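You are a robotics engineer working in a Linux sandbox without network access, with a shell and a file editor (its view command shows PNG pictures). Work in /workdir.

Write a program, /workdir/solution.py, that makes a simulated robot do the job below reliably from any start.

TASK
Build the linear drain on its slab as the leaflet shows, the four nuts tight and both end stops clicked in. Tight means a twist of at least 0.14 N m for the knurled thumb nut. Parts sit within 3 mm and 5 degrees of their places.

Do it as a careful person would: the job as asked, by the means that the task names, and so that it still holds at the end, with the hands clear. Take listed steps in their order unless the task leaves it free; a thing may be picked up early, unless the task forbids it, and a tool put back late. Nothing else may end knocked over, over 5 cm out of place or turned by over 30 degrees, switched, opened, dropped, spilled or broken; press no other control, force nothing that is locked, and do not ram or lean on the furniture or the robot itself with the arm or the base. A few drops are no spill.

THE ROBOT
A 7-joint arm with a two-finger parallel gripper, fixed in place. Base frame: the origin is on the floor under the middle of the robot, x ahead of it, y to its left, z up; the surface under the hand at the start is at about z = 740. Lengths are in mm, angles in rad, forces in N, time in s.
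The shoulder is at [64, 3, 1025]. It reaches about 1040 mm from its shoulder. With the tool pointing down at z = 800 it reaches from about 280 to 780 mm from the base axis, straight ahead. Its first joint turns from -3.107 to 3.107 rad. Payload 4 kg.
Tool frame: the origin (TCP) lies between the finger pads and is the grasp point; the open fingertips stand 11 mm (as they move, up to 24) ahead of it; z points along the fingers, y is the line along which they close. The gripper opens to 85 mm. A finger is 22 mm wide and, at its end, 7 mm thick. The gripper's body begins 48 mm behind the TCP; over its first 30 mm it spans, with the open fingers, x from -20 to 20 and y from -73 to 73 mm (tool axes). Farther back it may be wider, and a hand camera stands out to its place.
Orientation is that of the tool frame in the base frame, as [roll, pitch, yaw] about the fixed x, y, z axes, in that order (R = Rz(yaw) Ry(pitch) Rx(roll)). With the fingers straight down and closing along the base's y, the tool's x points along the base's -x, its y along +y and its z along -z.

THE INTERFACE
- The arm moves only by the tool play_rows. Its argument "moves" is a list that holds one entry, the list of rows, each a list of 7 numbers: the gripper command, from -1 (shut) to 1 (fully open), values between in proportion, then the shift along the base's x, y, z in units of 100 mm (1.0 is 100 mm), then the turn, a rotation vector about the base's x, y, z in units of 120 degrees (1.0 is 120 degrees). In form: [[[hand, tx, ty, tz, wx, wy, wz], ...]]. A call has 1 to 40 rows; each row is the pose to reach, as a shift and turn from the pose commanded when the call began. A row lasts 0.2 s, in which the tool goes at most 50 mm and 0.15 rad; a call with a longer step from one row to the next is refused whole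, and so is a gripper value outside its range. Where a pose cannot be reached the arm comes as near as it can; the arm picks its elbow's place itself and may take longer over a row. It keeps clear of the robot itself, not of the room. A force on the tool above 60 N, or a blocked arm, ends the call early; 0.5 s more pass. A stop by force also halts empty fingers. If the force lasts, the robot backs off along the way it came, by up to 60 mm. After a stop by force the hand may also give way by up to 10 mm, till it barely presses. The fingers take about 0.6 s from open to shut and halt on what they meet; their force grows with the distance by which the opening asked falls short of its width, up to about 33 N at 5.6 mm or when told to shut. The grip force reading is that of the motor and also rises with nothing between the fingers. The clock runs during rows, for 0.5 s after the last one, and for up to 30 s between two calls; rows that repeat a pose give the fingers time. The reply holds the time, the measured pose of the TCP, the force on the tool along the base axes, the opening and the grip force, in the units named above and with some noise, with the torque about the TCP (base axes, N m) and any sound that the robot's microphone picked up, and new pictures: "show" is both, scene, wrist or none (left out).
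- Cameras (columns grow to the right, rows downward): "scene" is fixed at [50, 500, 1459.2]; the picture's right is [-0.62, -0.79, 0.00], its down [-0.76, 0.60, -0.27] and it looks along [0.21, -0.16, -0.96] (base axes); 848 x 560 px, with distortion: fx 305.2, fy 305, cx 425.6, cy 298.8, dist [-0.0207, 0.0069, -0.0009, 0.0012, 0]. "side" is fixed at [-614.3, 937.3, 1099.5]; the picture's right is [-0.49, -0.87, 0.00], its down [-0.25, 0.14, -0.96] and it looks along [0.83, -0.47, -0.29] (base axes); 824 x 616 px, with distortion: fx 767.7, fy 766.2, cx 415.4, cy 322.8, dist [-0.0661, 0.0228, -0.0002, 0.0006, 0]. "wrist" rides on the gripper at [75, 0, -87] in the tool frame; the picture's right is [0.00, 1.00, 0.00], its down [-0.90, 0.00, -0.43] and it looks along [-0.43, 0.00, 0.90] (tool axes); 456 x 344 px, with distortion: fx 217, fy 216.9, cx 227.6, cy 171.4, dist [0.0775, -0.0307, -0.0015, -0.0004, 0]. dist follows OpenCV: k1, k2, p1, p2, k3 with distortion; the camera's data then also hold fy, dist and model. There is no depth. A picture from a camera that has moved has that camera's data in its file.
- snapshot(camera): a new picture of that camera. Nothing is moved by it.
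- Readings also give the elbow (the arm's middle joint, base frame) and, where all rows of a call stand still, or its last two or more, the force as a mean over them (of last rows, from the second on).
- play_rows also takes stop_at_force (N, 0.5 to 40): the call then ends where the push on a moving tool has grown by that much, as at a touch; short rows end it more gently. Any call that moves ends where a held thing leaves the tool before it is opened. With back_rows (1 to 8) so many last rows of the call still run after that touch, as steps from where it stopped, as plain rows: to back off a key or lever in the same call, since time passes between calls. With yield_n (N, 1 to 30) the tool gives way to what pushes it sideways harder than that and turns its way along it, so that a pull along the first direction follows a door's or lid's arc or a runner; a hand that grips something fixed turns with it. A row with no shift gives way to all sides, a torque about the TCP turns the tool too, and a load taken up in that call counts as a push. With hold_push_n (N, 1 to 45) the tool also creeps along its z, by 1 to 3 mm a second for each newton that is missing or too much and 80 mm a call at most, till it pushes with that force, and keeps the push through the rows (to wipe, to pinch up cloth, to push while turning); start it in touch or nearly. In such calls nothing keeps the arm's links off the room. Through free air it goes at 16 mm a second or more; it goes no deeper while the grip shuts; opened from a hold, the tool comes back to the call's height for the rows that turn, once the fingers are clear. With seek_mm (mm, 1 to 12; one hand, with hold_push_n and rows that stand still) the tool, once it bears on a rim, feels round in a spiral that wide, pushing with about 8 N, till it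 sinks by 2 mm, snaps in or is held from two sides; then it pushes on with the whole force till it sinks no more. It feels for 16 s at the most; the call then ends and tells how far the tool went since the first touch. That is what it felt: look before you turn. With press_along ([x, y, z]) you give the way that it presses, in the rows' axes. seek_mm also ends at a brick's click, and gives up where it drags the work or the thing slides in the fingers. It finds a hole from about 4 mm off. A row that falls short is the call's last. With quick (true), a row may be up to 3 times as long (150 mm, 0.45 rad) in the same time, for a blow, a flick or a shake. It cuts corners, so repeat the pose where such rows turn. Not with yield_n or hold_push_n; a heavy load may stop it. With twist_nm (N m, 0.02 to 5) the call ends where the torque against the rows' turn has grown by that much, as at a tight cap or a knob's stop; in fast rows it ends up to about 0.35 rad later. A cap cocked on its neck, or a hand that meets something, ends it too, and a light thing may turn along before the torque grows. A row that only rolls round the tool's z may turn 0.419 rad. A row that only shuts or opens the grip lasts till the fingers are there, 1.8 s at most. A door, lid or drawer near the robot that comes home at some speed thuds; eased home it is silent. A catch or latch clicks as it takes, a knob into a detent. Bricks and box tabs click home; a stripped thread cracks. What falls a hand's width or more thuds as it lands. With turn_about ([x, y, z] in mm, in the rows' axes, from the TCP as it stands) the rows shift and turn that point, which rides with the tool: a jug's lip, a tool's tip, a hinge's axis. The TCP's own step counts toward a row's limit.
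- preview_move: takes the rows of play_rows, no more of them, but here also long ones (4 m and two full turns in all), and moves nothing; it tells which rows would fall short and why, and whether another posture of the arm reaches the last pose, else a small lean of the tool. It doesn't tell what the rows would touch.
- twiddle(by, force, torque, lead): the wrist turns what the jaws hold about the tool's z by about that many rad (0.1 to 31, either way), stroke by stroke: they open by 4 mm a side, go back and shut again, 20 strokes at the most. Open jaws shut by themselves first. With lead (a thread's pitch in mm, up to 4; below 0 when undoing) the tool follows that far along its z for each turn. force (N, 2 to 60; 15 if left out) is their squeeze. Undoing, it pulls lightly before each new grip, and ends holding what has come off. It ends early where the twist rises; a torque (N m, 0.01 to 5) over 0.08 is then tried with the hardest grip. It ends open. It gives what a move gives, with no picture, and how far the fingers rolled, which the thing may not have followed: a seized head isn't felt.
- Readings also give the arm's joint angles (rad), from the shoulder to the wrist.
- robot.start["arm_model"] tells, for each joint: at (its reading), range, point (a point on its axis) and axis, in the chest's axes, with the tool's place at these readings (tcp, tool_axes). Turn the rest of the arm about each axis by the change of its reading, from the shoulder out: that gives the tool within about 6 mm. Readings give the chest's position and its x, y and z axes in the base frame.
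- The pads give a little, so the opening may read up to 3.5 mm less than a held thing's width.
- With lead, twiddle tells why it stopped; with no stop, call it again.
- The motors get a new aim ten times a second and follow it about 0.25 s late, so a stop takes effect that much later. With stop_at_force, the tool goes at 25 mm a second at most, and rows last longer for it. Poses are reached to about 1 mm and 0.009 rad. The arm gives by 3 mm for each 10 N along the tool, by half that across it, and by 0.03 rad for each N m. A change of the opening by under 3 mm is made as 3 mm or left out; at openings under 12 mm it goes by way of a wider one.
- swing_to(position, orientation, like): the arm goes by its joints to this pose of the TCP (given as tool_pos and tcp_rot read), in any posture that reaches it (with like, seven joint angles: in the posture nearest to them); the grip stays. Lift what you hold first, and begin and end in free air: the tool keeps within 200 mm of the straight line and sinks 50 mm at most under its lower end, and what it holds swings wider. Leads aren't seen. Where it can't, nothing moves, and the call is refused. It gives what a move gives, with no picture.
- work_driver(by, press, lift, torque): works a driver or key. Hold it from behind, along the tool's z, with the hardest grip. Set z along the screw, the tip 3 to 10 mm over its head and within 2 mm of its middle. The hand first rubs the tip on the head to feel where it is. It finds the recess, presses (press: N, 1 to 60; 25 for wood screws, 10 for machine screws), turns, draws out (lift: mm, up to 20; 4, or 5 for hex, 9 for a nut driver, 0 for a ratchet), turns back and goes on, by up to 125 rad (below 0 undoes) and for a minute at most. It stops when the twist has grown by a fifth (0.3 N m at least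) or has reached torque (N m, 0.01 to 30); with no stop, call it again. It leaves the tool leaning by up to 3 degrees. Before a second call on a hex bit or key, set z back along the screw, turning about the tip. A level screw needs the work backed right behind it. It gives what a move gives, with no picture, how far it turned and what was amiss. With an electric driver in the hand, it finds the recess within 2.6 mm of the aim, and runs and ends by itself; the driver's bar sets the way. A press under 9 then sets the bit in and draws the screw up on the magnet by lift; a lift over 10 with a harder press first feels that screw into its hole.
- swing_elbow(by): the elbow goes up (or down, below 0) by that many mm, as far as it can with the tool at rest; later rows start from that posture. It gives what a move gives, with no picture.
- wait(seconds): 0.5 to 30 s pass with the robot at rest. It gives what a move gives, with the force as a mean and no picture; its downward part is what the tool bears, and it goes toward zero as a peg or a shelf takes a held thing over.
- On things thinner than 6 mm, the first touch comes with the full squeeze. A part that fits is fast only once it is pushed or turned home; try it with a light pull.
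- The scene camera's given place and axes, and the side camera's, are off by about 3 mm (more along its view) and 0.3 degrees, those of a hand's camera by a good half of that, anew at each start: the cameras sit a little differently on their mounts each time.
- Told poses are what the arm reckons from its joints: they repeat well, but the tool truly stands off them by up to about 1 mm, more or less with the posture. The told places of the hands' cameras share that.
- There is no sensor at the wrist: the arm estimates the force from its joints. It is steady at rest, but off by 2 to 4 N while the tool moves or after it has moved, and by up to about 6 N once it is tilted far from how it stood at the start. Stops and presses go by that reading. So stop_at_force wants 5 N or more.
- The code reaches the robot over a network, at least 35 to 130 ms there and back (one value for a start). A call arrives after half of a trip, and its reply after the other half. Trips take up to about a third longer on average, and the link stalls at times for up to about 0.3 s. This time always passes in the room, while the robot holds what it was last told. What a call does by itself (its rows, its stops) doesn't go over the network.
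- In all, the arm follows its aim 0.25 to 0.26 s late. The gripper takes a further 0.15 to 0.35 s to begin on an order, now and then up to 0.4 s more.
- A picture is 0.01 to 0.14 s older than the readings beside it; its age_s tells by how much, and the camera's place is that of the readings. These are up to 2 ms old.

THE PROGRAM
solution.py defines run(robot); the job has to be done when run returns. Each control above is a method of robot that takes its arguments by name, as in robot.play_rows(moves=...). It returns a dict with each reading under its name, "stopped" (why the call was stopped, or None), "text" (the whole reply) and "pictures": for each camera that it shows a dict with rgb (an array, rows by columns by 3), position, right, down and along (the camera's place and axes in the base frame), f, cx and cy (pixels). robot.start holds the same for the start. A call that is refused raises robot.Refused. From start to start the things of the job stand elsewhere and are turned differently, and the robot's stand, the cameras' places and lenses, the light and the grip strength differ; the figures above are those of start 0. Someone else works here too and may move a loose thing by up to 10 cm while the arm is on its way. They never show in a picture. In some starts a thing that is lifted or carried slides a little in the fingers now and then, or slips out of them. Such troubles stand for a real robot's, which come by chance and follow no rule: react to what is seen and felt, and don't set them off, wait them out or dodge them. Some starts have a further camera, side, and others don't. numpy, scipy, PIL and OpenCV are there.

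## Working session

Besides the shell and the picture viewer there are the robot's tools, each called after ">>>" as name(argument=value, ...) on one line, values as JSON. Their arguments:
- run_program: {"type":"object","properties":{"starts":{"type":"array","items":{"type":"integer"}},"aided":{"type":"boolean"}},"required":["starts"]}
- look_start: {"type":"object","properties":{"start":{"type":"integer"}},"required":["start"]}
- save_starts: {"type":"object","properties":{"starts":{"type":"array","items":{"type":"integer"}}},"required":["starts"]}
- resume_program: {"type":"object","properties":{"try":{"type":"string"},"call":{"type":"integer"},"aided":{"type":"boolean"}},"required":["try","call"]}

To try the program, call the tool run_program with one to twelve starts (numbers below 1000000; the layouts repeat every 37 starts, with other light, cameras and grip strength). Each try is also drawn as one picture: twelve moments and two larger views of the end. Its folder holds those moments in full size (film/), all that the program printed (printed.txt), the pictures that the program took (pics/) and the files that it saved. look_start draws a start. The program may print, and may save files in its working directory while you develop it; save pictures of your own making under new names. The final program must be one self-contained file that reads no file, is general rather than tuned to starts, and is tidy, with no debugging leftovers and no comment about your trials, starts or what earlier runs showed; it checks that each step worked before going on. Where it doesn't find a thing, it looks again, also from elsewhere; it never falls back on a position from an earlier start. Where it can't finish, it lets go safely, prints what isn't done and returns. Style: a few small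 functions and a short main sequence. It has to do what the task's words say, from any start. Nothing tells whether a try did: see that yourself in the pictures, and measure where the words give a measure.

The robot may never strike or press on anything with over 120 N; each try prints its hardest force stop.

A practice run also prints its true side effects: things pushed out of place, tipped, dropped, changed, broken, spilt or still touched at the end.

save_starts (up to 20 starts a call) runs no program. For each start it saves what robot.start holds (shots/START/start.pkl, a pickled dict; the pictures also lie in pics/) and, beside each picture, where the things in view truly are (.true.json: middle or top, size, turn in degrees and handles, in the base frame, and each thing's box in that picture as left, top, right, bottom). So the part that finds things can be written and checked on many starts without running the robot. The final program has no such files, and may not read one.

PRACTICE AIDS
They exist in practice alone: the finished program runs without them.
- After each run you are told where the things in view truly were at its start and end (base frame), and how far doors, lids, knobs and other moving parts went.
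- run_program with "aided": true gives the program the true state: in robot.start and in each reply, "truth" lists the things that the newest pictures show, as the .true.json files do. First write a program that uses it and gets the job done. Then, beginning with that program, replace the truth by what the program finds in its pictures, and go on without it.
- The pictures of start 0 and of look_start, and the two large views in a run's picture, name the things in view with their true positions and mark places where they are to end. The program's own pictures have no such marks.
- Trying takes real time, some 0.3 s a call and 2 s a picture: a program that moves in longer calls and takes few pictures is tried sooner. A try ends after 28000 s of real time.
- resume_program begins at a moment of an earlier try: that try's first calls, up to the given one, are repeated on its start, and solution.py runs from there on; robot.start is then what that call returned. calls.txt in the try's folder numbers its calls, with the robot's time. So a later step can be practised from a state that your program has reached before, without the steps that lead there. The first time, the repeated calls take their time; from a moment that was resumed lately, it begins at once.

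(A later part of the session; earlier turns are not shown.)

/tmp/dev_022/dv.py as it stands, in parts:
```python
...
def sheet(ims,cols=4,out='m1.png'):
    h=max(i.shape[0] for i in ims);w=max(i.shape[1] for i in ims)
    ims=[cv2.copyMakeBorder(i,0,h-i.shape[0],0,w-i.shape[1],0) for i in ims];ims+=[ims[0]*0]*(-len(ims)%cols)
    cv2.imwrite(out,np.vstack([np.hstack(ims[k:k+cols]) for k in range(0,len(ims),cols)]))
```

```bash
cd /workdir/dev; cat p7_grasp.py; cat p8_hand.py
```

```text
from p6_bench import *


# ---------------------------------------------------------------- choosing grasps

# held is the part's pose in tool axes and goal its pose where it is let go.
Grasp = namedtuple('Grasp', 'cost width held opening goal release')

# For building, a part is held from above: its width there, the tool's yaws and tilts on it,
# and where the fingertips are from its middle, across the grip and upward. The seal is held by its wall.
ANY_YAW, LENGTHWISE, CROSSWISE = range(0, 360, 15), (0, 180), (90, 270)
TOP_GRIPS = {
    'seal': (9, ANY_YAW, [0, 12, -12, -20], (23, 4)),
    'sleeve': (17, ANY_YAW, [0], (0, 2)),
    'channel': (58, LENGTHWISE, [0, 8, 16, 24, 32], (0, 9)),
    'nut': (22, ANY_YAW, [0], (0, 5.5)),
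    'end stop': (10, CROSSWISE, [0], (0, 3)),
    'trap': (43.2, ANY_YAW, [0], (0, 5.5)),
    'sieve': (12, ANY_YAW, [0], (0, 5.5)),
    'bridge': (16, CROSSWISE, [0], (0, 0.5)),
    'carrier': (46, LENGTHWISE, [0, 8, 16], (0, -2.5)),
    'strip': (39, LENGTHWISE, [0, 10], (0, 0.5)),
}

# For moving a part or turning it over, it is pinched along one of its axes: the width, the axis and the place.
PINCHES = {
    'channel': [(58, Y, 15 * Z)],
    'end stop': [(10, X, 0 * Z), (51, Y, 0 * Z), (32, Z, 0 * Z)],
    'bridge': [(16, X, 4 * Z), (51, Y, 0 * Z), (10, Z, 4.75 * Z)],
    'carrier': [(9, Z, 0 * Z)] + [(46, Y, along * X) for along in range(-90, 91, 18)],
    'strip': [(79, X, 0 * Z), (39, Y, 0 * Z), (12, Z, 0 * Z)],
}
WIDEST_AT = {'seal': 7, 'sleeve': 0, 'nut': 5, 'trap': 8.5, 'sieve': 1.8}
REVERSIBLE = ('sleeve', 'end stop', 'strip')


def tool_at(tips, axes, width):
    return pose(tips - axes[:, 2] * fingertip(width), axes)


def room_for(tool, width, ground):
    """The cost of gripping something at this tool pose, and how far the fingers may be open there."""
    effort = strain(tool)
    for cramped, (play, margin) in enumerate(((7, 4), (5, 2.5), (3.5, 1.5), (2.5, 0.5))):
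        opening = min(OPEN, round(width + 2 * play))
        if effort < np.inf and ground.clearance(tool, *hand_points(round(width), opening, margin)) > 0.8:
            return effort + cramped / 2, opening
    return np.inf, OPEN


def tilt_of(kind, place):
    tilt = angle(place[:3, 2], Z)
    return min(tilt, 180 - tilt) if kind in REVERSIBLE else tilt


def top_grips(kind):
    """Each way to hold a part from above, as a cost, the width and the part's pose in tool axes."""
    width, yaws, tilts, tips = TOP_GRIPS[kind]
    for yaw, tilt, rise in product(yaws, tilts, (0, 1.5)):
        tool = tool_at(turn(Z, yaw) @ (0, *tips) + rise * Z, pointing_down(yaw, tilt), width)
        yield abs(tilt) / 30 + rise, width, inverse(tool)


def building_grasp(bench, thing, seat):
    """The best grasp from above with which the part can go straight to its seat, or None."""
    if angle(thing.pose[:3, 2], Z) > 32:
        return None
    ground, grasps = bench.ground(thing), []
    goals = [seat @ pose(axes=turn(Z, yaw)) for yaw in (ANY_YAW if thing.kind in ROUND else LENGTHWISE)]
    for cost, width, held in top_grips(thing.kind):
        effort, opening = room_for(thing.pose @ inverse(held), width, ground)
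        if effort < np.inf:
            ends = [(*room_for(shifted(goal @ inverse(held), 3 * Z), width, ground), goal) for goal in goals]
            more, release, goal = min(ends, key=lambda end: end[0])
            grasps.append(Grasp(cost + effort + more + bench.whim(), width, held, opening, goal, release))
    return min((grasp for grasp in grasps if grasp.cost < np.inf), key=lambda grasp: grasp.cost, default=None)


def pinches(kind, place):
    """Width, middle and direction of each way in which the fingers can close on a part about level."""
    axes, half = place[:3, :3], SHAPES[kind].half
    ways = [(width, apply(place, middle), side * axes @ axis)
            for width, axis, middle in PINCHES.get(kind, [(2 * half[2], Z, 0 * Z)]) for side in SIDES]
    if kind in ROUND:
        level, waist = unit(np.cross(axes[:, 2], Z + 1e-3 * X)), apply(place, Z * WIDEST_AT[kind])
        ways += [(2 * half[0], waist, turn(axes[:, 2], spin) @ level) for spin in range(0, 360, 20)]
    return [way for way in ways if abs(way[2][2]) < 0.45]


def side_grips(kind, place, depths=(9, 6, 4, 2.5, 1, -0.5, -2)):
    """Each way to pinch a part as it lies, as a cost, the width and the part's pose in tool axes."""
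    for (width, middle, across), tilt in product(pinches(kind, place), (-36, -30, -25, -15, 0, 15, 30, 45, 55, 62)):
        down = unit(across * across[2] - Z)
        axes = np.array([np.cross(across, down), across, down]).T @ turn(Y, tilt)
        lever = np.linalg.norm(middle - place[:3, 3])
        cost = abs(tilt) / 60 + 3 * abs(across[2]) + 2 * (width > 70) + (lever / 50) ** 2
        for depth in depths:
            if depth + 8 * np.sin(np.radians(abs(tilt))) > 1.9:
                held = inverse(tool_at(middle + depth * axes[:, 2], axes, width)) @ place
                yield cost + (9 - depth) ** 2 / 32, width, held


@lru_cache(None)
def lowest_point(width, tilt):
    """The height over the TCP of the tilted hand's lowest point."""
    fine, coarse = (points @ pointing_down(0, tilt)[2] for points in hand_points(width, min(OPEN, width + 5), 0.5))
    return min(fine.min(), coarse.min() - 4)


def resting_tilts(kind, held, width):
    """The tool's tilts at which a held part would rest on level ground, each with a cost for what is left to do."""
    x, _, z = held[:3, 0] if abs(held[1, 2]) > 0.7 else held[:3, 2]
    if kind in ROUND and abs(held[1, 2]) > 0.7:
        return [(tilt, 7.5 + tilt / 60) for tilt in (0, 20)]
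    tilts = []
    for step in (0, 90, -90, 180) + (72, -72) * (kind in ('seal', 'trap', 'sieve')):
        tilt = wrapped(np.degrees(np.arctan2(x, -z)) + step)
        turned = pose(axes=pointing_down(0, tilt)) @ held
        heights = apply(turned, SHAPES[kind].corners)[:, 2]
        tall = kind not in ROUND and kind != 'channel' and np.ptp(heights) > 36
        if -37 < tilt < 66 and lowest_point(round(width), round(tilt)) > heights.min() + 0.8:
            tilts.append((tilt, tilt_of(kind, turned) / 12 + 20 * tall + abs(tilt) / 60))
    return tilts


def onward_grips(kind, place):
    """The grips that get a part further from the way it rests."""
    if tilt_of(kind, place) < 25:
        flip = pose(axes=turn(X, 180 * (place[2, 2] < 0)))
        return [(width, held @ flip) for cost, width, held in top_grips(kind) if cost < 1.5][::1 + 2 * (kind in ROUND)]
    return [(width, held) for _, width, held in side_grips(kind, place, (4, -0.5))
            if any(cost < tilt_of(kind, place) / 12 - 4 for _, cost in resting_tilts(kind, held, width))]


def free_spots(bench, thing, ground):
    """Level places with room around them, spread apart, each with a cost for how unhandy it is."""
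    spots = apply(bench.slab.pose, np.c_[grid(11, 45), np.zeros(91 * 91)])
    spots[:, 2] = bench.bare(spots)
    disc = grid(0.1, 10)[np.linalg.norm(grid(0.1, 10), axis=1) <= 1]
    size = np.linalg.norm(thing.shape.half[:2]) if thing.kind not in ROUND else thing.shape.radius
    size = 35 if thing.kind == 'carrier' else size
    inner, outer = (ground(spots[:, None, :2] + disc * (size + more)) - spots[:, 2:] for more in (7, 26))
    inset, radius = ground(spots, ground.inset), np.linalg.norm((spots - SHOULDER)[:, :2], axis=1)
    cost = np.linalg.norm(spots - thing.place, axis=1) / 800 + (90 - inset).clip(0) / 60 + (radius - 560).clip(0) / 150
    cost[(np.abs(inner).max(1) > 1) | (outer.max(1) > 1) | (inset < size + 28)] = np.inf
    chosen = []
    while len(chosen) < 24 and cost.min() < np.inf:
        best = spots[cost.argmin()]
        chosen.append((cost.min() + bench.whim(), pose(best, bench.slab.pose[:3, :3])))
        cost[np.linalg.norm(spots - best, axis=1) < 40] = np.inf
    return chosen


def free_places(kind, axes, spots, ground):
    """Cost and pose of each way to lay a part, turned by axes and spun about the vertical, on one of the spots."""
    shape = SHAPES[kind]
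    for (cost, spot), yaw in product(spots, range(0, 360, 30)):
        place = spot @ pose(-Z * (shape.corners @ axes[2]).min(), turn(Z, yaw) @ axes)
        outline = apply(place, shape.points * 1.08)
        if ground(outline).max() < spot[2, 3] + 1 and ground(outline, ground.inset).min() > 15:
            yield cost, place


def landing(kind, held, width, tilt, spots, ground):
    """Cost, opening and pose for the best way to set a held part down, so that it can be taken again."""
    ends, best, turned = [], (np.inf, OPEN, None), pose(axes=pointing_down(0, tilt)) @ held
    for cost, goal in free_places(kind, turned[:3, :3], spots, ground):
        effort, release = room_for(goal @ inverse(held), width, ground)
        ends.append((cost + effort, release, goal))
    grips = onward_grips(kind, turned)
    for cost, release, goal in sorted(ends, key=lambda end: end[0])[:80]:
        if cost < best[0] - 0.3:
            cost += min([6] + [room_for(goal @ inverse(grip), span, ground)[0] for span, grip in grips])
            best = min(best, (cost, release, goal), key=lambda end: end[0])
    return best


def turning_grasp(bench, thing):
    """The best grasp for moving a part to a free place and setting it down as near upright as one turn gets it."""
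    ground, options, grasps = bench.ground(thing), {}, []
    for cost, width, held in side_grips(thing.kind, thing.pose):
        effort, opening = room_for(thing.pose @ inverse(held), width, ground)
        for tilt, more in resting_tilts(thing.kind, held, width) if effort < np.inf else ():
            option = cost + effort + more + bench.whim(), width, held, opening, tilt
            alike = round(tilt), round(more), width
            options[alike] = min(options.get(alike, option), option, key=lambda entry: entry[0])
    spots = free_spots(bench, thing, ground)
    for cost, width, held, opening, tilt in sorted(options.values(), key=lambda option: option[0]):
        if not grasps or cost < min(grasp.cost for grasp in grasps) - 1:
            more, release, goal = landing(thing.kind, held, width, tilt, spots, ground)
            grasps.append(Grasp(cost + more, width, held, opening, goal, release))
    return min((grasp for grasp in grasps if grasp.cost < np.inf), key=lambda grasp: grasp.cost, default=None)
from p7_grasp import *


# ---------------------------------------------------------------- taking, carrying and letting go

class Load:
    """A part and the hand's hold on it."""

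    def __init__(self, bench, thing, grasp):
        self.bench, self.arm, self.thing, self.grasp, self.held = bench, bench.arm, thing, grasp, grasp.held

    def tool_for(self, place):
        return place @ inverse(self.held)

    def over(self, tool):
        """A pose above the tool's from which the fingers can slide down past the part."""
        up = unit(Z - tool[:3, 1] * tool[2, 1])
        height = max(15, 6 - self.bench.ground().clearance(tool, *hand_points(0, OPEN, 0)))
        return within_reach(shifted(tool, up / up[2] * height))

    def in_hand(self):
        least = 0.4 * self.grasp.width if self.thing.kind == 'seal' else self.grasp.width - 5
        return self.arm.opening == 0 and least < self.arm.width < self.grasp.width + 3.5

    def check(self):
        if not self.in_hand():
            raise Mishap(f'the {self.thing.kind} is not in the fingers')

    def take(self, view):
        """Looks once more from just above the part, grips it and lifts it."""
        arm, bench, thing = self.arm, self.bench, self.thing
        arm.opening = OPEN
        arm.travel(self.over(self.tool_for(thing.pose)), bench.ground())
        close = arm.look()
        if not (bench.hidden(thing, close) or bench.refit(thing, [close]) and bench.refit(thing, [close, view])):
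            raise Mishap(f'the {thing.kind} has moved')
        tool = self.tool_for(thing.pose)
        above, arm.opening, bench.load = self.over(tool), self.grasp.opening, self
        if not (arm.follow(arm.line(arm.aim, above) + [above] * 4) and arm.move(tool, 4, stop_at_force=8)):
            raise Mishap(f'the fingers did not get round the {thing.kind}')
        arm.grip(0)
        if arm.width < 1:
            bench.forget(thing)
        self.held = shifted(self.held, apply(inverse(arm.pose), tool[:3, 3]) * (1, 0, 1))
        self.check()
        arm.move(above, 8)
        if self.in_hand() and arm.pose[2, 3] < above[2, 3] - 7:
            arm.move(tool, 4)
            raise Mishap(f'the {thing.kind} is stuck')
        bench.loose.remove(thing)
        self.check()

    def regard(self, view):
        """Finds out how the part sits in the fingers, where it may have slid. Too little of the carrier shows."""
        search, tool, slack = Search([view], self.thing.kind, self.bench.bare), view.tool, (1, 0.15, 1, 0.2, 1.5, 0.2)
        if self.thing.kind != 'carrier' and search.focus(tool[:3, 3]):
            pitches = np.radians(range(-16, 17, 4))
            slides = np.array(list(product(range(-6, 7, 2), [0], range(-4, 13, 2), [0], pitches, [0])))
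            poses = np.array([tool @ nudged(self.held, slide) for slide in slides])
            likeliest = poses[(search.rate(poses) - np.abs(slides) @ (0.015, 0, 0.006, 0, 0.25, 0)).argmax()]
            kept, slid = (search.trial(place, slack, (3, 2), tool[:3, :3]) for place in (tool @ self.held, likeliest))
            note('held', self.thing.kind, *[x for t in (kept, slid) for x in (difference(inverse(tool) @ t.pose, self.held)[[0, 1, 2, 4]] * [1, 1, 1, 57], t.score)])  # DEV
            _, _, sunk, _, pitch, _ = difference(inverse(tool) @ slid.pose, self.held)
            doubt = 0.14 + 0.45 * abs(pitch) + 0.03 * max(0, -sunk)
            if slid.score > kept.score + doubt:
                self.held = inverse(tool) @ slid.pose
            elif self.thing.kind != 'strip':
                self.held = inverse(tool) @ kept.pose

    def carry(self, place):
        """Brings the part to a pose and returns the view from there."""
        arrived = self.arm.travel(self.tool_for(place), self.bench.ground(), apply(self.held, self.thing.shape.points))
        self.check()
        if not arrived:
            raise Mishap(f'the arm did not get there with the {self.thing.kind}')
        view = self.arm.look()
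        self.regard(view)
        return view

    def let_go(self, opening):
        self.arm.grip(opening)
        self.bench.load = None
        self.arm.move(shifted(self.arm.aim, Z * 30), 8)

    def set_down(self, place, opening):
        self.carry(shifted(place, Z * 10))
        self.arm.move(self.tool_for(place), 2, stop_at_force=6)
        self.let_go(opening)
        self.bench.loose.append(Thing(self.thing.kind, place))

    def put_aside(self):
        """Frees the hand after a mishap."""
        arm, kind, ground = self.arm, self.thing.kind, self.bench.ground()
        if self.in_hand() and self.thing not in self.bench.loose:
            arm.move(shifted(arm.aim, Z * 25), 8)
            tilt = min((tilt for tilt, _ in resting_tilts(kind, self.held, self.grasp.width)), key=abs, default=0)
            spots = free_spots(self.bench, Thing(kind, arm.pose @ self.held), ground)
            cost, opening, place = landing(kind, self.held, self.grasp.width, tilt, spots, ground)
            if cost == np.inf:
                opening, place = self.grasp.opening, self.thing.pose
            with suppress(Mishap):
                return self.set_down(place, opening)
            if self.in_hand():
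                arm.move(shifted(arm.aim, -Z * min(100, arm.aim[2, 3] - TABLE)), 2.5, stop_at_force=6)
        self.let_go(max(self.grasp.opening, arm.width + 4))


def reach_for(bench, place, point, width, opening, yaws=CROSSWISE):
    """Brings the fingertips down to a point on a part."""
    arm = bench.arm
    tool = min((place @ tool_at(np.array(point), pointing_down(yaw), width) for yaw in yaws), key=strain)
    arm.opening = opening
    arm.travel(shifted(tool, Z * 16), bench.ground())
    arm.move(tool, 2.5, stop_at_force=6)
    return tool


def press(bench, place, point, push=9):
    """Presses on a part with shut fingers, and tells how much higher it stands there than its pose has it."""
    arm = bench.arm
    tool = reach_for(bench, place, point, 0, 0)
    arm.stay(8, hold_push_n=push)
    proud = arm.pose[2, 3] - tool[2, 3]
    note('pressed', proud)  # DEV
    arm.move(shifted(arm.aim, Z * 25), 5)
    return proud


def turn_over(bench, thing, view):
    """Moves a part to a free place and sets it down there nearer to upright. Tells whether it could be gripped."""
    grasp = thing in bench.loose and turning_grasp(bench, thing)
    if grasp:
        note('turning', thing, grasp.cost, grasp.width, grasp.opening, 'tool', (thing.pose @ inverse(grasp.held))[:3, 1:3].T.ravel(), Thing(thing.kind, grasp.goal), (grasp.goal @ inverse(grasp.held))[:3, 2])  # DEV
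        load = Load(bench, thing, grasp)
        load.take(view)
        load.set_down(grasp.goal, grasp.release)
    if not grasp: note('NO GRASP', thing)  # DEV
    return bool(grasp)


def on_end(place, along, up, tilt):
    """A tool pose for flipping the carrier, with the fingertips so far along and over one of its ends."""
    return place @ tool_at(np.array([along - 108, 0, up]), pointing_down(0, tilt), 46)


def face_down(bench, carrier):
    """Whether a carrier that lies level on the bench is felt to have its bottom up."""
    level = carrier.pose[2, 2] > 0.999 and carrier.place[2] < TABLE + 30
    return level and press(bench, carrier.pose, -0.2 * Z) > 2.6


def flip(load):
    """Lays the carrier on a free place, stands it on one end and lowers it the other way up, pivoting in the pads."""
    def effort(place):
        tools = [load.tool_for(place), on_end(place, 0, 3, 35), on_end(place, 0, 250, -55), on_end(place, 228, -1, 0)]
        return sum(room_for(tool, 46, ground)[0] for tool in tools)

    bench, arm, ground = load.bench, load.arm, load.bench.ground()
    places = [place for _, place in free_places('carrier', np.eye(3), free_spots(bench, load.thing, ground), ground)]
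    if min(map(effort, places), default=np.inf) == np.inf:
        raise Mishap('there is no room to flip the carrier')
    load.set_down(min(places, key=effort), 60)
    thing, quarter = bench.loose[-1], np.radians(range(3, 91, 3))
    load = Load(bench, thing, Grasp(0, 46, inverse(on_end(pose(), 0, 3, 35)), 60, thing.pose, 60))
    load.take(bench.look_at(thing))
    arm.follow([on_end(thing.pose, 0, 20 + 225 * np.sin(arc), 35 - np.degrees(arc)) for arc in quarter])
    load.check()
    arm.move(on_end(thing.pose, 0, 200, -55), 2, stop_at_force=5)
    height = arm.pose[2, 3] - on_end(thing.pose, 0, -1, -55)[2, 3]
    note('standing', height)  # DEV
    arm.follow([on_end(thing.pose, 228 * np.sin(arc), height * np.cos(arc) - 1, 35 * arc - 55) for arc in quarter],
               stop_at_force=18)
    load.let_go(60)
    bench.loose.append(thing)


def make_room(bench, thing):
    """Moves a neighbour away from a part that the fingers can't get at."""
    def gap(other):
        return np.linalg.norm(other.place - thing.place) - other.shape.radius - thing.shape.radius + 20 * other.tries

    for other in sorted((other for other in bench.loose if other is not thing and gap(other) < 50), key=gap)[:1]:
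        other.tries += 1
        turn_over(bench, other, bench.look_at(other))


def fetch(bench, kind, seat):
    """Takes a part of the kind from above, turning it upright first if need be."""
    def trouble(thing):
        return tilt_of(kind, thing.pose) / 30 - thing.place[2] / 20 + 2 * thing.tries + 2 * bench.whim()

    for _ in range(8):
        thing = min(bench.find(kind), key=trouble, default=None)
        if thing is None:
            raise Mishap(f'no {kind} is to be seen')
        view = bench.look_at(thing)
        thing.tries += 1
        if kind in REVERSIBLE and thing.pose[2, 2] < 0:
            thing.pose = thing.pose @ pose(axes=turn(X, 180))
        grasp = thing in bench.loose and building_grasp(bench, thing, seat)
        if grasp:
            note('building', thing, grasp.cost, grasp.opening, grasp.release, heading((thing.pose @ inverse(grasp.held))[:3, 0]), heading((grasp.goal @ inverse(grasp.held))[:3, 0]))  # DEV
            load, wrong_way = Load(bench, thing, grasp), kind == 'carrier' and bench.mishaps and face_down(bench, thing)
            load.take(view)
            if not wrong_way:
                return load
            flip(load)
        elif not turn_over(bench, thing, view) and thing.tries > 1 and thing in bench.loose:
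            make_room(bench, thing)
    raise Mishap(f'there is no way to grip the {kind}')
```

```bash
cd /workdir/dev; python3 - <<'E'
import cv2,numpy as np
ims=[]
for s in (155,164,165,166,167,168,169,170,171,173,174):
    f=cv2.imread(f'/workdir/runs/035_start{s}/film.png')
    im=f[600:,640:].copy()
    cv2.putText(im,str(s),(5,25),0,.8,(0,255,255),2)
    ims.append(im)
print(ims[0].shape)
from dv import sheet
sheet(ims[:6],3,'m1.png');sheet(ims[6:],3,'m2.png')
E
cat p6_bench.py; cat t22.py t23.py t67.py; sed -n 1,200p p9_job.py
```

```text
(400, 640, 3)
from p5_arm import *


# ---------------------------------------------------------------- knowing the bench

KIT = {'channel': 1, 'carrier': 1, 'sleeve': 4, 'sieve': 1, 'bridge': 2, 'strip': 3, 'trap': 1, 'seal': 1,
       'end stop': 2, 'nut': 4}


def calibrate(arm, slab):
    """Turns the hand over the slab to learn the camera's errors and the slab's true place."""
    bearing, views = heading(slab.place - SHOULDER), []
    yaw = bearing - 90 + wrapped(heading(slab.pose[:3, 0]) - bearing + 90, 180)
    slab.pose = pose(np.r_[slab.place[:2], TABLE + 20], turn(Z, yaw))
    for spin, tilt, height in ((0, 22, 150), (-70, -15, 120), (-130, 0, 110),
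                               (0, 0, 90), (70, -15, 120), (130, 0, 110)):
        axes = pointing_down(bearing + spin, tilt)
        if arm.follow(way_between(arm.aim, pose(slab.place - height * axes[:, 2], axes))):
            views.append(arm.look())
    for reach in (8, 4, 2):
        slab.pose = fit(views, slab.shape, slab.pose, (9, 9, 0.7, 0.1, 0.1, 3), reach, calibrate=True)[0]
    spots = apply(slab.pose, np.c_[grid(12, 7) * (1.9, 1), np.zeros(225)])
    greys = [sample(view.rgb, view.project(spots[view.sees(spots)])) for view in views]
    arm.camera.grey = np.median(np.concatenate(greys), 0)
    note('slab', slab, difference(arm.camera.error, np.eye(4)) * [1, 1, 1, 1e3, 1e3, 1e3], arm.camera.grey)  # DEV
    return views


def find_slab(arm):
    """Looks round from high up. Returns the slab and the views of it."""
    for bearing, radius in ((60, 560), (85, 560), (30, 560), (0, 520), (120, 520), (-45, 520), (-90, 520)):
        target = np.r_[SHOULDER[:2], TABLE] + turn(Z, bearing) @ X * radius
        goal, raised = vantage(target, 450, bearing, 14), shifted(arm.aim, Z * 80)
        if arm.swing_to(goal) or arm.follow(way_between(arm.aim, raised) + way_between(raised, goal)):
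            views = [arm.look()]
            for arm.camera.grey in np.outer((165, 230, 115), np.ones(3)):
                for slab in Search(views, 'slab', Ground(target)).find(1, target, 450, 0.85):
                    return slab, views + calibrate(arm, slab)
    raise Mishap('the slab is nowhere to be seen')


def from_above(views, tint, points):
    """How well the pictures match a colour at some points."""
    total = sum(sample(np.dstack([view.tint(tint), view.free]), view.project(points)) for view in views)
    return total[..., 0] / (total[..., 1] + 0.1)


def find_boards(views, slab):
    """The two boards beside the slab, each laid where it covers the most wood and leaves the least around it."""
    shape, boards = SHAPES['board'], []
    points = apply(slab.pose, np.c_[grid(4, 170), np.full(341 ** 2, -8)]).reshape(341, 341, 3)
    wood, within = from_above(views, 'wood', points), np.linalg.norm(points - slab.place, axis=2) < 480
    yaws = np.arange(0, 180, 1.5)
    outside = [(np.abs(grid(4, 60) @ turn(Z, yaw)[:2, :2]) - shape.half[:2]).max(1).reshape(121, 121) for yaw in yaws]
    covers = np.array([cv2.filter2D(wood, -1, 2.0 * (edge < 0) - (edge < 24)) * within for edge in outside])
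    while len(boards) < 2 and covers.max() > 0.18 * np.sum(outside[0] < 0):
        yaw, *cell = np.unravel_index(covers.argmax(), covers.shape)
        rough = pose(points[tuple(cell)] - 6 * Z, slab.pose[:3, :3] @ turn(Z, yaws[yaw]))
        boards.append(Thing('board', fit(views, shape, rough, (3, 3, 0, 0, 0, 1.5), 3, [slab])[0]))
        note('board', Thing('board', rough), boards[-1], covers.max() / np.sum(outside[0] < 0))  # DEV
        covers *= np.linalg.norm(points - boards[-1].place, axis=2) > 300
    return boards


def front_edge(views, slab):
    """Where along the slab's y the bench ends toward the robot: there the colour changes most."""
    lines, jumps, counts = np.arange(-400, -120, 3), 0, 0
    points = apply(slab.pose, [[(x, y, -20) for x in range(-450, 451, 10)] for y in lines])
    for view in views:
        colour, seen = np.log(sample(view.rgb, view.project(points)).clip(0) + 20), view.sees(points)
        both = seen[2:] & seen[:-2]
        jumps += (np.linalg.norm(colour[2:] - colour[:-2], axis=2).clip(0, 0.4) * both).sum(1)
        counts += both.sum(1)
    return lines[1 + (jumps / (counts + 20)).argmax()]


def chart(views, slab, boards):
    """The bare bench, and the same with slopes rising wherever something other than its top shows behind or beside."""
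    bare = Ground(slab.place - 20 * Z).under([slab, *boards])
    spots = bare.middle + grid(5, 150).reshape(301, 301, 2)[:300, :300] + 2
    points = np.dstack([spots, np.full((300, 300), TABLE)])
    top = np.where(bare(spots) > TABLE + 5, 1, from_above(views, 'brown', points))
    patches = ndimage.label(ndimage.gaussian_filter(top, 4) > 0.4)[0]
    clear = ndimage.distance_transform_edt(ndimage.distance_transform_edt(patches != patches[150, 150]) < 12) > 11
    behind = apply(inverse(slab.pose), points)[..., 1] - front_edge(views, slab)
    inset = np.minimum(behind, 5 * (ndimage.distance_transform_edt(clear) - ndimage.distance_transform_edt(~clear)))
    slopes = (-1.75 * inset).clip(0, 280) * (behind > 120)
    bare.inset, slopes = (cv2.resize(image.astype(np.float32), (1500, 1500)) for image in (inset, slopes))
    fittings = [Thing('pegs' if apply(inverse(slab.pose), board.place)[0] > 0 else 'rails', board.pose)
                for board in boards]
    return bare, Ground(slab.place, bare.heights + slopes, bare.inset).under(fittings)


class Bench:
    """Where the slab, the boards, the loose parts and the built parts are."""

    def __init__(self, arm):
        self.arm, self.loose, self.built, self.refuted, self.load = arm, [], [], [], None
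        self.mishaps, self.luck = 0, np.random.default_rng(1)

    def survey(self):
        """Finds the slab, the boards beside it and the parts on and around them."""
        self.slab, views = find_slab(self.arm)
        self.room = Ground(self.slab.place - 20 * Z).under([self.slab])
        views, self.boards = views[:1], []
        for back, distance in ((-30, 400), (30, 340)):
            if len(self.boards) < 2:
                views += [self.view_of(apply(self.slab.pose, (300 * side, back, 0)), distance) for side in SIDES]
                self.boards = find_boards(views, self.slab)
        self.bare, self.room = chart(views, self.slab, self.boards)
        self.seek(views, ('channel', 'carrier'), TABLE + 15)
        for board in self.boards:
            if not any(np.linalg.norm(thing.place - board.place) < 170 for thing in self.loose):
                close = self.sweep(board)
                self.bare, self.room = chart(views + close, self.slab, self.boards)
                self.seek(close, KIT, TABLE + 15)

    def whim(self):
        """A chance cost that grows with the mishaps in a row, so that a new try goes another way."""
        return self.luck.uniform(0, 0.6 * self.mishaps)

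    def least_score(self, kind):
        """How well a part has to fit the pictures to be believed in; less so the longer it has been sought."""
        return (0.55 if kind == 'nut' else 0.64) - 0.025 * min(self.mishaps, 5)

    def ground(self, *without):
        return self.room.under(thing for thing in self.loose + self.built if thing not in without)

    def view_of(self, target, distance, *more):
        """A picture of a spot from about straight above, or from as near to that as the arm gets."""
        bearing, ground, goals = heading(target - SHOULDER), self.ground().under(more), []
        for spin, tilt in product((0, -40, 40, -80, 80), (13, 0, -12, 25, 37)):
            goal = vantage(target, distance, bearing + spin, tilt)
            crowding = max(0, 15 - ground.clearance(goal, *hand_points(OPEN, OPEN, 0)))
            cost = min(strain(goal), 99) + abs(tilt - 13) / 30 + abs(spin) / 200 + crowding / 20
            goals.append((cost, shifted(goal, Z * crowding)))
        arm, goal = self.arm, min(goals, key=lambda entry: entry[0])[1]
        arm.opening = OPEN
        arm.travel(goal, ground)
        if arm.reply['joint angles'][5] < 0:
            arm.unflip(vantage(self.slab.place, 450, heading(self.slab.place - SHOULDER), 14), ground)
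            arm.travel(goal, ground)
        return arm.look()

    def sweep(self, base):
        """Pictures from all over a board or the slab."""
        centre = apply(inverse(self.slab.pose), base.place) + np.r_[self.luck.uniform(-12, 12, 2), 0]
        return [self.view_of(apply(self.slab.pose, centre + (x, y, 0)), 250)
                for x, y in ((-80, 90), (-80, -10), (-80, -120), (80, -120), (80, -10), (80, 90))]

    def search(self, views, kind, without=None):
        bases = [self.slab, *self.boards, *(thing for thing in self.built if thing.kind in LARGE)]
        known = [thing for thing in self.loose + self.built if thing is not without and thing not in bases]
        search = Search(views, kind, self.bare.under(bases[1 + len(self.boards):]), bases, known)
        if kind == 'end stop' and self.mishaps:
            search.allow_glare()
        return search

    def missing(self, kind):
        return KIT[kind] - sum(thing.kind == kind for thing in self.loose + self.built)

    def seek(self, views, kinds, ceiling=np.inf):
        """Adds to the loose parts those of some kinds that are missing and show anywhere in the views."""
        for kind in filter(self.missing, kinds):
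            search, least = self.search(views, kind), self.least_score(kind)
            self.loose += search.find(self.missing(kind), self.slab.place, 650, least, self.refuted, ceiling)

    def seek_near(self, views, kind, place):
        """Adds the missing parts of a kind that show beyond doubt near a place."""
        self.loose += self.search(views, kind).find(self.missing(kind), place, 240, SURE, self.refuted)

    def hidden(self, thing, view):
        """Whether other things hide much of a part in a view."""
        edges, _ = thing.shape.edges(apply(inverse(thing.pose), view.eye))
        points = apply(thing.pose, thing.shape.points[edges])
        others = [other for other in (self.slab, *self.boards, *self.loose, *self.built) if other is not thing]
        return in_sight(view, points, others).sum() < 0.7 * view.sees(points).sum()

    def refit(self, thing, views, anew=False):
        """Fits a loose part to new views, if need be anew in every posture; forgets it if it is not there."""
        search = self.search(views, thing.kind, thing)
        again = search.settle(thing.pose) if search.focus(thing.place) else Thing(thing.kind, thing.pose, 0)
        good, gain = {'carrier': (np.inf, 0.02), 'channel': (0, 0)}.get(thing.kind, (0.85, 0.08))
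        if anew and 0.4 < again.score < good:
            other = search.around(thing.place)
            note('anew', again, other)  # DEV
            again = other if other.score > again.score + gain and other.overlaps(again) else again
        note('refit', again, difference(again.pose, thing.pose) * [1, 1, 1, 57, 57, 57])  # DEV
        thing.pose, thing.score = again.pose, again.score
        if thing.score < self.least_score(thing.kind) - 0.05:
            self.forget(thing)
        return thing in self.loose

    def forget(self, thing):
        self.loose = [other for other in self.loose if other is not thing]
        self.refuted.append(thing)

    def look_at(self, part):
        """Looks closely at a loose part and its neighbours, and seeks anew those that are not where they were."""
        view = self.view_of(part.place, max(170, 1.9 * part.shape.radius))
        near = [thing for thing in self.loose if np.linalg.norm(thing.place - part.place) < 90 + thing.shape.radius]
        near = [thing for thing in near if thing is part
                or view.sees(apply(thing.pose, thing.shape.corners)).mean() > 0.95 and not self.hidden(thing, view)]
        for kind in [thing.kind for thing in near if not self.refit(thing, [view], thing is part)]:
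            self.seek_near([view], kind, part.place)
        return view

    def look_round(self, kind, place):
        """Seeks a lost part around a place."""
        views = [self.view_of(np.r_[place[:2], TABLE + 12] + 50 * side * self.slab.pose[:3, 0], 260) for side in SIDES]
        self.seek_near(views, kind, place)

    def relocate(self):
        """Follows the slab, with all that is built on it, if it has been shoved."""
        views, seen = [self.view_of(self.slab.place, 290)], self.slab.pose
        for reach in (8, 3):
            seen, borne, _ = fit(views, self.slab.shape, seen, (6, 6, 0.1, 0, 0, 2), reach, self.built)
        note('relocated', difference(seen, self.slab.pose) * [1, 1, 1, 57, 57, 57], borne)  # DEV
        if borne > 0.4 and np.linalg.norm(difference(seen, self.slab.pose) * np.repeat([1, 100], 3)) > 1.8:
            change = seen @ inverse(self.slab.pose)
            for thing in (self.slab, *self.built):
                thing.pose = change @ thing.pose

    def find(self, kind):
        """The loose parts of a kind; if none is known, they are sought all over the bench."""
        views = []
        for bases, ceiling in ((self.boards, TABLE + 15), ([self.slab], np.inf)):
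            if not any(thing.kind == kind for thing in self.loose):
                views += [view for base in bases for view in self.sweep(base)]
                self.seek(views, [kind], ceiling)
        return [thing for thing in self.loose if thing.kind == kind]
# offline: kinematic play of the whole job from the surveyed states
from dv import *
from p9_job import *
import sys
for d in sorted(sum((glob.glob(f'/workdir/runs/{a}*') for a in sys.argv[1:]),[])):
    run=d.split('/')[-1];first=sorted(glob.glob(d+'/state*.pkl'))
    if not first: continue
    b,V=bench(run,int(first[0][-8:-4]));cs=[c for c in V if c<=int(first[0][-8:-4])]
    b.bare,b.room=chart([V[c] for c in cs[:1]+cs[7:]],b.slab,b.boards);out=[];t0=time.time()
    for kind,step in STEPS.items():
        for spot in step.spots:
            seat=seat_of(b,kind,spot)
            for k in range(5):
                things=[t for t in b.loose if t.kind==kind]
                if not things: out.append(f'NO {kind}');break
                t=min(things,key=lambda o:tilt_of(kind,o.pose)/30-o.place[2]/20)
                if kind in REVERSIBLE and t.pose[2,2]<0: t.pose=t.pose@pose(axes=turn(X,180))
                g=building_grasp(b,t,seat)
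                if g:
                    b.loose.remove(t)
                    if g.cost>1.4: out.append(f'{kind}:b{g.cost:.1f}')
                    break
                g=turning_grasp(b,t)
                if not g: out.append(f'STUCK {t}');b.loose.remove(t);break
                out.append(f'{kind}:{tilt_of(kind,t.pose):.0f}>{tilt_of(kind,g.goal):.0f}({g.cost:.1f}@{apply(inverse(b.slab.pose),g.goal[:3,3])[:2].round().astype(int)})');t.pose=g.goal
            else: out.append('LOOP')
            b.built.append(Thing(kind,seat))
    print(run[-3:].strip('t'),f'{time.time()-t0:.0f}s',' '.join(out).replace('[ ','[').replace('  ',' '),flush=True)
# offline: survey again from the saved pictures
from dv import *
from p9_job import *
import sys,p4_find,p6_bench
for d in sorted(sum((glob.glob(f'/workdir/runs/{a}*') for a in sys.argv[1:]),[])):
    run=d.split('/')[-1];first=sorted(glob.glob(d+'/state*.pkl'))
    if not first: continue
    b,V=bench(run,int(first[0][-8:-4]));cs=[c for c in V if c<=int(first[0][-8:-4])];t0=time.time();old=b.loose
    log=[];p4_find.note=p6_bench.note=lambda *a:log.append(a)
    tg=np.r_[SHOULDER[:2], TABLE] + turn(Z, 60) @ X * 560
    slab=len(Search([V[cs[0]]],'slab',Ground(tg)).find(1,tg,450,.85))
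    vs=[V[c] for c in cs[:1]+cs[7:9]];b.boards=find_boards(vs,b.slab);b.bare,b.room=chart(vs,b.slab,b.boards);b.loose=[];log.clear();b.seek(vs,('channel','carrier'),TABLE+15)
    b.bare,b.room=chart([V[c] for c in cs[:1]+cs[7:]],b.slab,b.boards)
    b.seek([V[c] for c in cs[-6:]],KIT,TABLE+15)
    false={}
    for a in log:
        if a[4].score>.6 and not any(np.linalg.norm(a[4].place-t.place)<12 and t.kind==a[1] for t in b.loose): false.setdefault(a[1],[]).append(a[4].score)
    new=[f'{t.kind} {t.score:.2f}' for t in b.loose if not any(o.kind==t.kind and np.linalg.norm(o.place-t.place)<5 for o in old)]
    print(run[9:],'' if slab else 'NOSLAB',*[f'MISSING {k}' for k in KIT if b.missing(k)],*[f'low {t.kind} {t.score:.2f} {tilt_of(t.kind,t.pose):.0f}' for t in b.loose if t.score<.74],*[f'false {k} {max(v):.2f}' for k,v in false.items()],*['new '+n for n in new],end=' | ',flush=True)
from dv import *
from p9_job import *
import p4_find,p6_bench
def views_at(run,b,calls):
    L=[l for l in open(f'/workdir/runs/{run}/log.txt') if l.startswith(' #') and "'show'" in l]
    F=sorted(glob.glob(f'/workdir/runs/{run}/pics/*_wrist.png'))
    P=np.array([json.load(open(f[:-3]+'json'))['position'] for f in F]);out=[];k=0;M={}
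    T=np.array([(lambda C:(C@inverse(CAM))[:3,3])(pose(j['position'],np.array([j['right'],j['down'],j['along']]).T)) for j in (json.load(open(f[:-3]+'json')) for f in F)])
    for l in L:
        n=int(l.split()[0][1:]);p=np.array(re.search(r't[\d.]+ \[([^]]*)\]',l).group(1).split(),float)
        d=np.linalg.norm(T[k:]-p,axis=1);j=np.flatnonzero(d<2.5)
        if len(j): k+=j[0];M[n]=(F[k],float(re.search(r' w ([\d.]+)',l).group(1)));k+=1
    return [loadview(M[c][0],b.arm.camera,M[c][1]) for c in calls]
if __name__=='__main__':
    run='029_start140';b,V=bench(run,357);vs=views_at(run,b,(376,378));b.mishaps=1
    b.loose.remove(min((t for t in b.loose if t.kind=='end stop'),key=lambda t:np.linalg.norm(t.place[:2]-(584,307))))
    t0=time.time();b.seek_near(vs,'end stop',np.array([508,350,874.]));print(time.time()-t0)
    t=b.loose[-1];print(t)
    g=turning_grasp(b,t);print(g and (g.cost,g.width,g.opening,(t.pose@inverse(g.held))[:3,1:3].T,Thing('end stop',g.goal)))
    sheet([crop(v,t.place,60,340,[t]) for v in vs],2)
    b.mishaps=0
    for v in vs:
        u=Thing('end stop',t.pose.copy());b.loose[-1]=u;b.refit(u,[v],True)
        if u not in b.loose: b.loose.append(u)
from p8_hand import *


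# ---------------------------------------------------------------- the job

# For each kind, in the leaflet's order: what it is built on, where its underside sits on that, how high over its seat
# it first meets something, the push that it is given, and the places on its top where its height is felt afterwards.
Step = namedtuple('Step', 'host spots entry push tops')
STEPS = {
    'seal': Step('slab', [(0, 0, 8)], 14, 12, []),
    'sleeve': Step('slab', [(x, y, 0) for x, y in STUDS], 48, 0, []),
    'channel': Step('slab', [(0, 0, 12)], 18, 15, []),
    'nut': Step('slab', [(x, y, 35) for x, y in STUDS], 13, 0, [(0, 0, 14)]),
    'end stop': Step('channel', [(131 * side, 0, 1.5) for side in SIDES], 22, 32, [(0, 0, 16)]),
    'trap': Step('channel', [(0, 0, -18.7)], 17, 15, [(19, 0, 13.5)]),
    'sieve': Step('channel', [(0, 0, -7.3)], 16, 0, [(0, 0, 15)]),
    'bridge': Step('channel', [(70 * side, 0, -0.5) for side in SIDES], 24, 0, [(0, 0, 9.75)]),
    'carrier': Step('channel', [(0, 0, 23)], 9, 0, [(66 * side, 0, -0.2) for side in SIDES]),
    'strip': Step('carrier', [(x, 0, 0.3) for x in (81.5, -81.5, 0)], 12, 0, [(0, 0, 6)]),
}
SEATED_SCORE = {'seal': 0.62, 'trap': 0.47, 'carrier': 0.66, 'strip': 0.66}
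THREAD, TWIST, TRIES = 6.5, 0.22, 10


def host_of(bench, kind):
    return next(thing for thing in [bench.slab, *bench.built] if thing.kind == STEPS[kind].host)


def seat_of(bench, kind, spot):
    return host_of(bench, kind).pose @ pose(spot + Z * SHAPES[kind].half[2])


def line_up(load, local):
    """Holds the part just over its seat, and returns the seat as the picture from there shows it."""
    bench, kind = load.bench, load.thing.kind
    host = host_of(bench, kind)
    view = load.carry(shifted(host.pose @ local, Z * (STEPS[kind].entry + 7)))
    blockers = [thing for thing in [*bench.built, Thing(kind, view.tool @ load.held)] if thing is not host]
    seen = fit([view], host.shape, host.pose, (1, 1, 0.2, 0, 0, 0.2), 4, blockers)[0]
    note('host', difference(seen, host.pose)[[0, 1, 2, 5]] * [1, 1, 1, 57])  # DEV
    if host.kind == 'channel':
        host.pose = seen
    return seen @ local


def lower(load, goal):
    """Lets the part down into its seat, feeling for the way if it catches. Tells whether it got there."""
    arm, kind = load.arm, load.thing.kind
    step, tool = STEPS[kind], load.tool_for(goal)
    home = tool[2, 3] + {'nut': THREAD + 2.3, 'strip': 3}.get(kind, 3.7)
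    arm.move(shifted(tool, Z * (step.entry + 4)), 5)
    arm.move(shifted(tool, -Z), 2, stop_at_force=6)
    note('lowered', difference(arm.pose, tool)[:3])  # DEV
    if load.in_hand() and arm.pose[2, 3] > home - 1.7 * (kind == 'carrier'):
        arm.stay(10, hold_push_n=10, seek_mm=3, press_along=[0, 0, -1])
        note('sought', difference(arm.pose, tool)[:3])  # DEV
    if load.in_hand() and step.push and arm.pose[2, 3] < home + 3:
        arm.stay(8, hold_push_n=step.push, press_along=[0, 0, -1])
        note('pushed', difference(arm.pose, tool)[:3])  # DEV
    load.check()
    down = arm.pose[2, 3] < home
    if not down:
        arm.move(shifted(tool, Z * (step.entry + 10)), 5)
    return down


def screw(arm, by, lead):
    """Turns the nut between the fingers, and tells what stopped it, if anything."""
    arm.call('twiddle', by=by, force=15, torque=TWIST, lead=lead)
    arm.opening = 34
    return str(arm.reply['stopped'] or '')


def withdraw(arm):
    """Lifts the hand and rolls the wrist away from its stops."""
    arm.move(shifted(arm.aim, Z * 30), 8)
    arm.move(nudged(arm.aim, np.r_[0, 0, 0, -0.4 * arm.reply['joint angles'][6] * Z]))


def install(bench, kind, spot):
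    """Fetches a part and sets it into its seat. After repeated mishaps it is first laid down on a level place."""
    seat = seat_of(bench, kind, spot)
    if bench.mishaps % 3 == 2:
        fetch(bench, kind, seat).put_aside()
    load = fetch(bench, kind, seat)
    local = inverse(host_of(bench, kind).pose) @ load.grasp.goal
    if not any(lower(load, line_up(load, local)) for _ in range(3)):
        raise Mishap(f'the {kind} does not go into its seat')
    if kind == 'nut':
        screw(bench.arm, 4, 1.0)
        bench.load = None
        withdraw(bench.arm)
    else:
        load.let_go(load.grasp.release)


def seated(bench, kind, seat):
    """The part, if one of two pictures shows it at its seat."""
    seat = shifted(seat, Z * THREAD * (kind == 'nut') / 2)
    for aside in (0, 45):
        distance = max(160, 1.5 * SHAPES[kind].radius) + aside
        view = bench.view_of(seat[:3, 3] + aside * seat[:3, 1], distance, Thing(kind, seat))
        search = Search([view], kind, bench.bare, [bench.slab, *bench.built])
        search.focus(seat[:3, 3])
        starts = [shifted(seat, along * seat[:3, 0]) for along in ((0, 2.5, -2.5) if kind == 'strip' else [0])]
        thing = max((search.trial(start, (1.5, 1.5, 0.2 + 2 * (kind == 'nut'), 0, 0, 1.5)) for start in starts),
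                    key=lambda other: other.score)
        note('inspected', kind, difference(thing.pose, seat)[[0, 1, 2, 5]] * [1, 1, 1, 57], thing.score)  # DEV
        near = np.linalg.norm(thing.place[:2] - seat[:2, 3]) < (6 if kind == 'strip' else 3.5)
        if near and thing.score > SEATED_SCORE.get(kind, 0.55):
            return thing
    return None


def run_nut(bench, seat, by):
    """Turns a nut on its stud until something stops it, and tells whether that was the full twist."""
    arm, stop = bench.arm, ''
    place = reach_for(bench, seat, 8 * Z, 22, 34)[:3, 3]
    for depth in (0, 1, 2, 2):
        if not stop:
            arm.move(pose(place - depth * Z, arm.aim[:3, :3]), 2)
            stop = screw(arm, by, 0.2 * np.sign(by))
    arm.grip(34)
    withdraw(arm)
    return 'torque asked for' in stop


def tighten(bench, seat):
    """Screws a nut down until it takes the twist. One that binds or spins on the way is screwed off again."""
    tight = any(run_nut(bench, seat, 25) for _ in range(3))
    down = tight and press(bench, seat, STEPS['nut'].tops[0]) < 2.5
    if not down:
        run_nut(bench, seat, -25)
    return down


def true_up(bench, strip, seat):
    """Slides a strip along the carrier until the picture shows it at its place."""
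    arm = bench.arm
    for tolerance in (1.4, 1.4, 1.8, 2.2):
        error = (seat[:3, 3] - strip.place) @ seat[:3, 0]
        if abs(error) < tolerance:
            return True
        reach_for(bench, strip.pose, 1.5 * Z, 39, 53, LENGTHWISE)
        arm.grip(0)
        arm.move(shifted(arm.aim, error * seat[:3, 0] + Z * 0.5), 1)
        arm.grip(53)
        arm.move(shifted(arm.aim, Z * 25), 8)
        bench.built.remove(strip)
        strip.pose = (seated(bench, 'strip', seat) or strip).pose
        bench.built.append(strip)
    return False


def secure(bench, thing, seat):
    """Tightens, clicks in or trues up a part as called for. Returns how high it stands, infinite if that fails."""
    kind, heard = thing.kind, bench.arm.heard
    note('heard', heard)  # DEV
    if kind == 'nut':
        return 0 if tighten(bench, seat) else np.inf
    if kind == 'end stop' and heard.rfind('snap') <= heard.rfind('pop'):
        press(bench, seat, STEPS[kind].tops[0], 42)
    if kind == 'strip' and not true_up(bench, thing, seat):
        return np.inf
    return max((press(bench, seat, point) for point in STEPS[kind].tops), key=abs, default=0)


def accept(bench, kind, spot):
    """Tells whether a part is seen and felt to be fast in its seat. One that sits there badly counts as loose."""
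    seat = seat_of(bench, kind, spot)
    thing = seated(bench, kind, seat)
    if not thing:
        return False
    bench.built.append(thing)
    proud = secure(bench, thing, seat)
    if not -3.5 < proud < 1.8:
        bench.built.remove(thing)
        bench.loose += [thing] * bool(proud > 0)
    return thing in bench.built


def attempt(bench, kind, spot):
    """One try at building a part in. After a mishap it first frees the hand and sees where things have gone."""
    lost_at = bench.arm.pose[:3, 3]
    if bench.load:
        bench.load.put_aside()
    if bench.mishaps:
        bench.relocate()
    if bench.mishaps and bench.missing(kind):
        if accept(bench, kind, spot):
            return
        bench.look_round(kind, lost_at)
    install(bench, kind, spot)
    if not accept(bench, kind, spot):
        raise Mishap(f'the {kind} is not fast in its seat')


def build(bench, kind, spot):
    """Builds one part in, trying again after mishaps."""
    bench.arm.heard = ''
```

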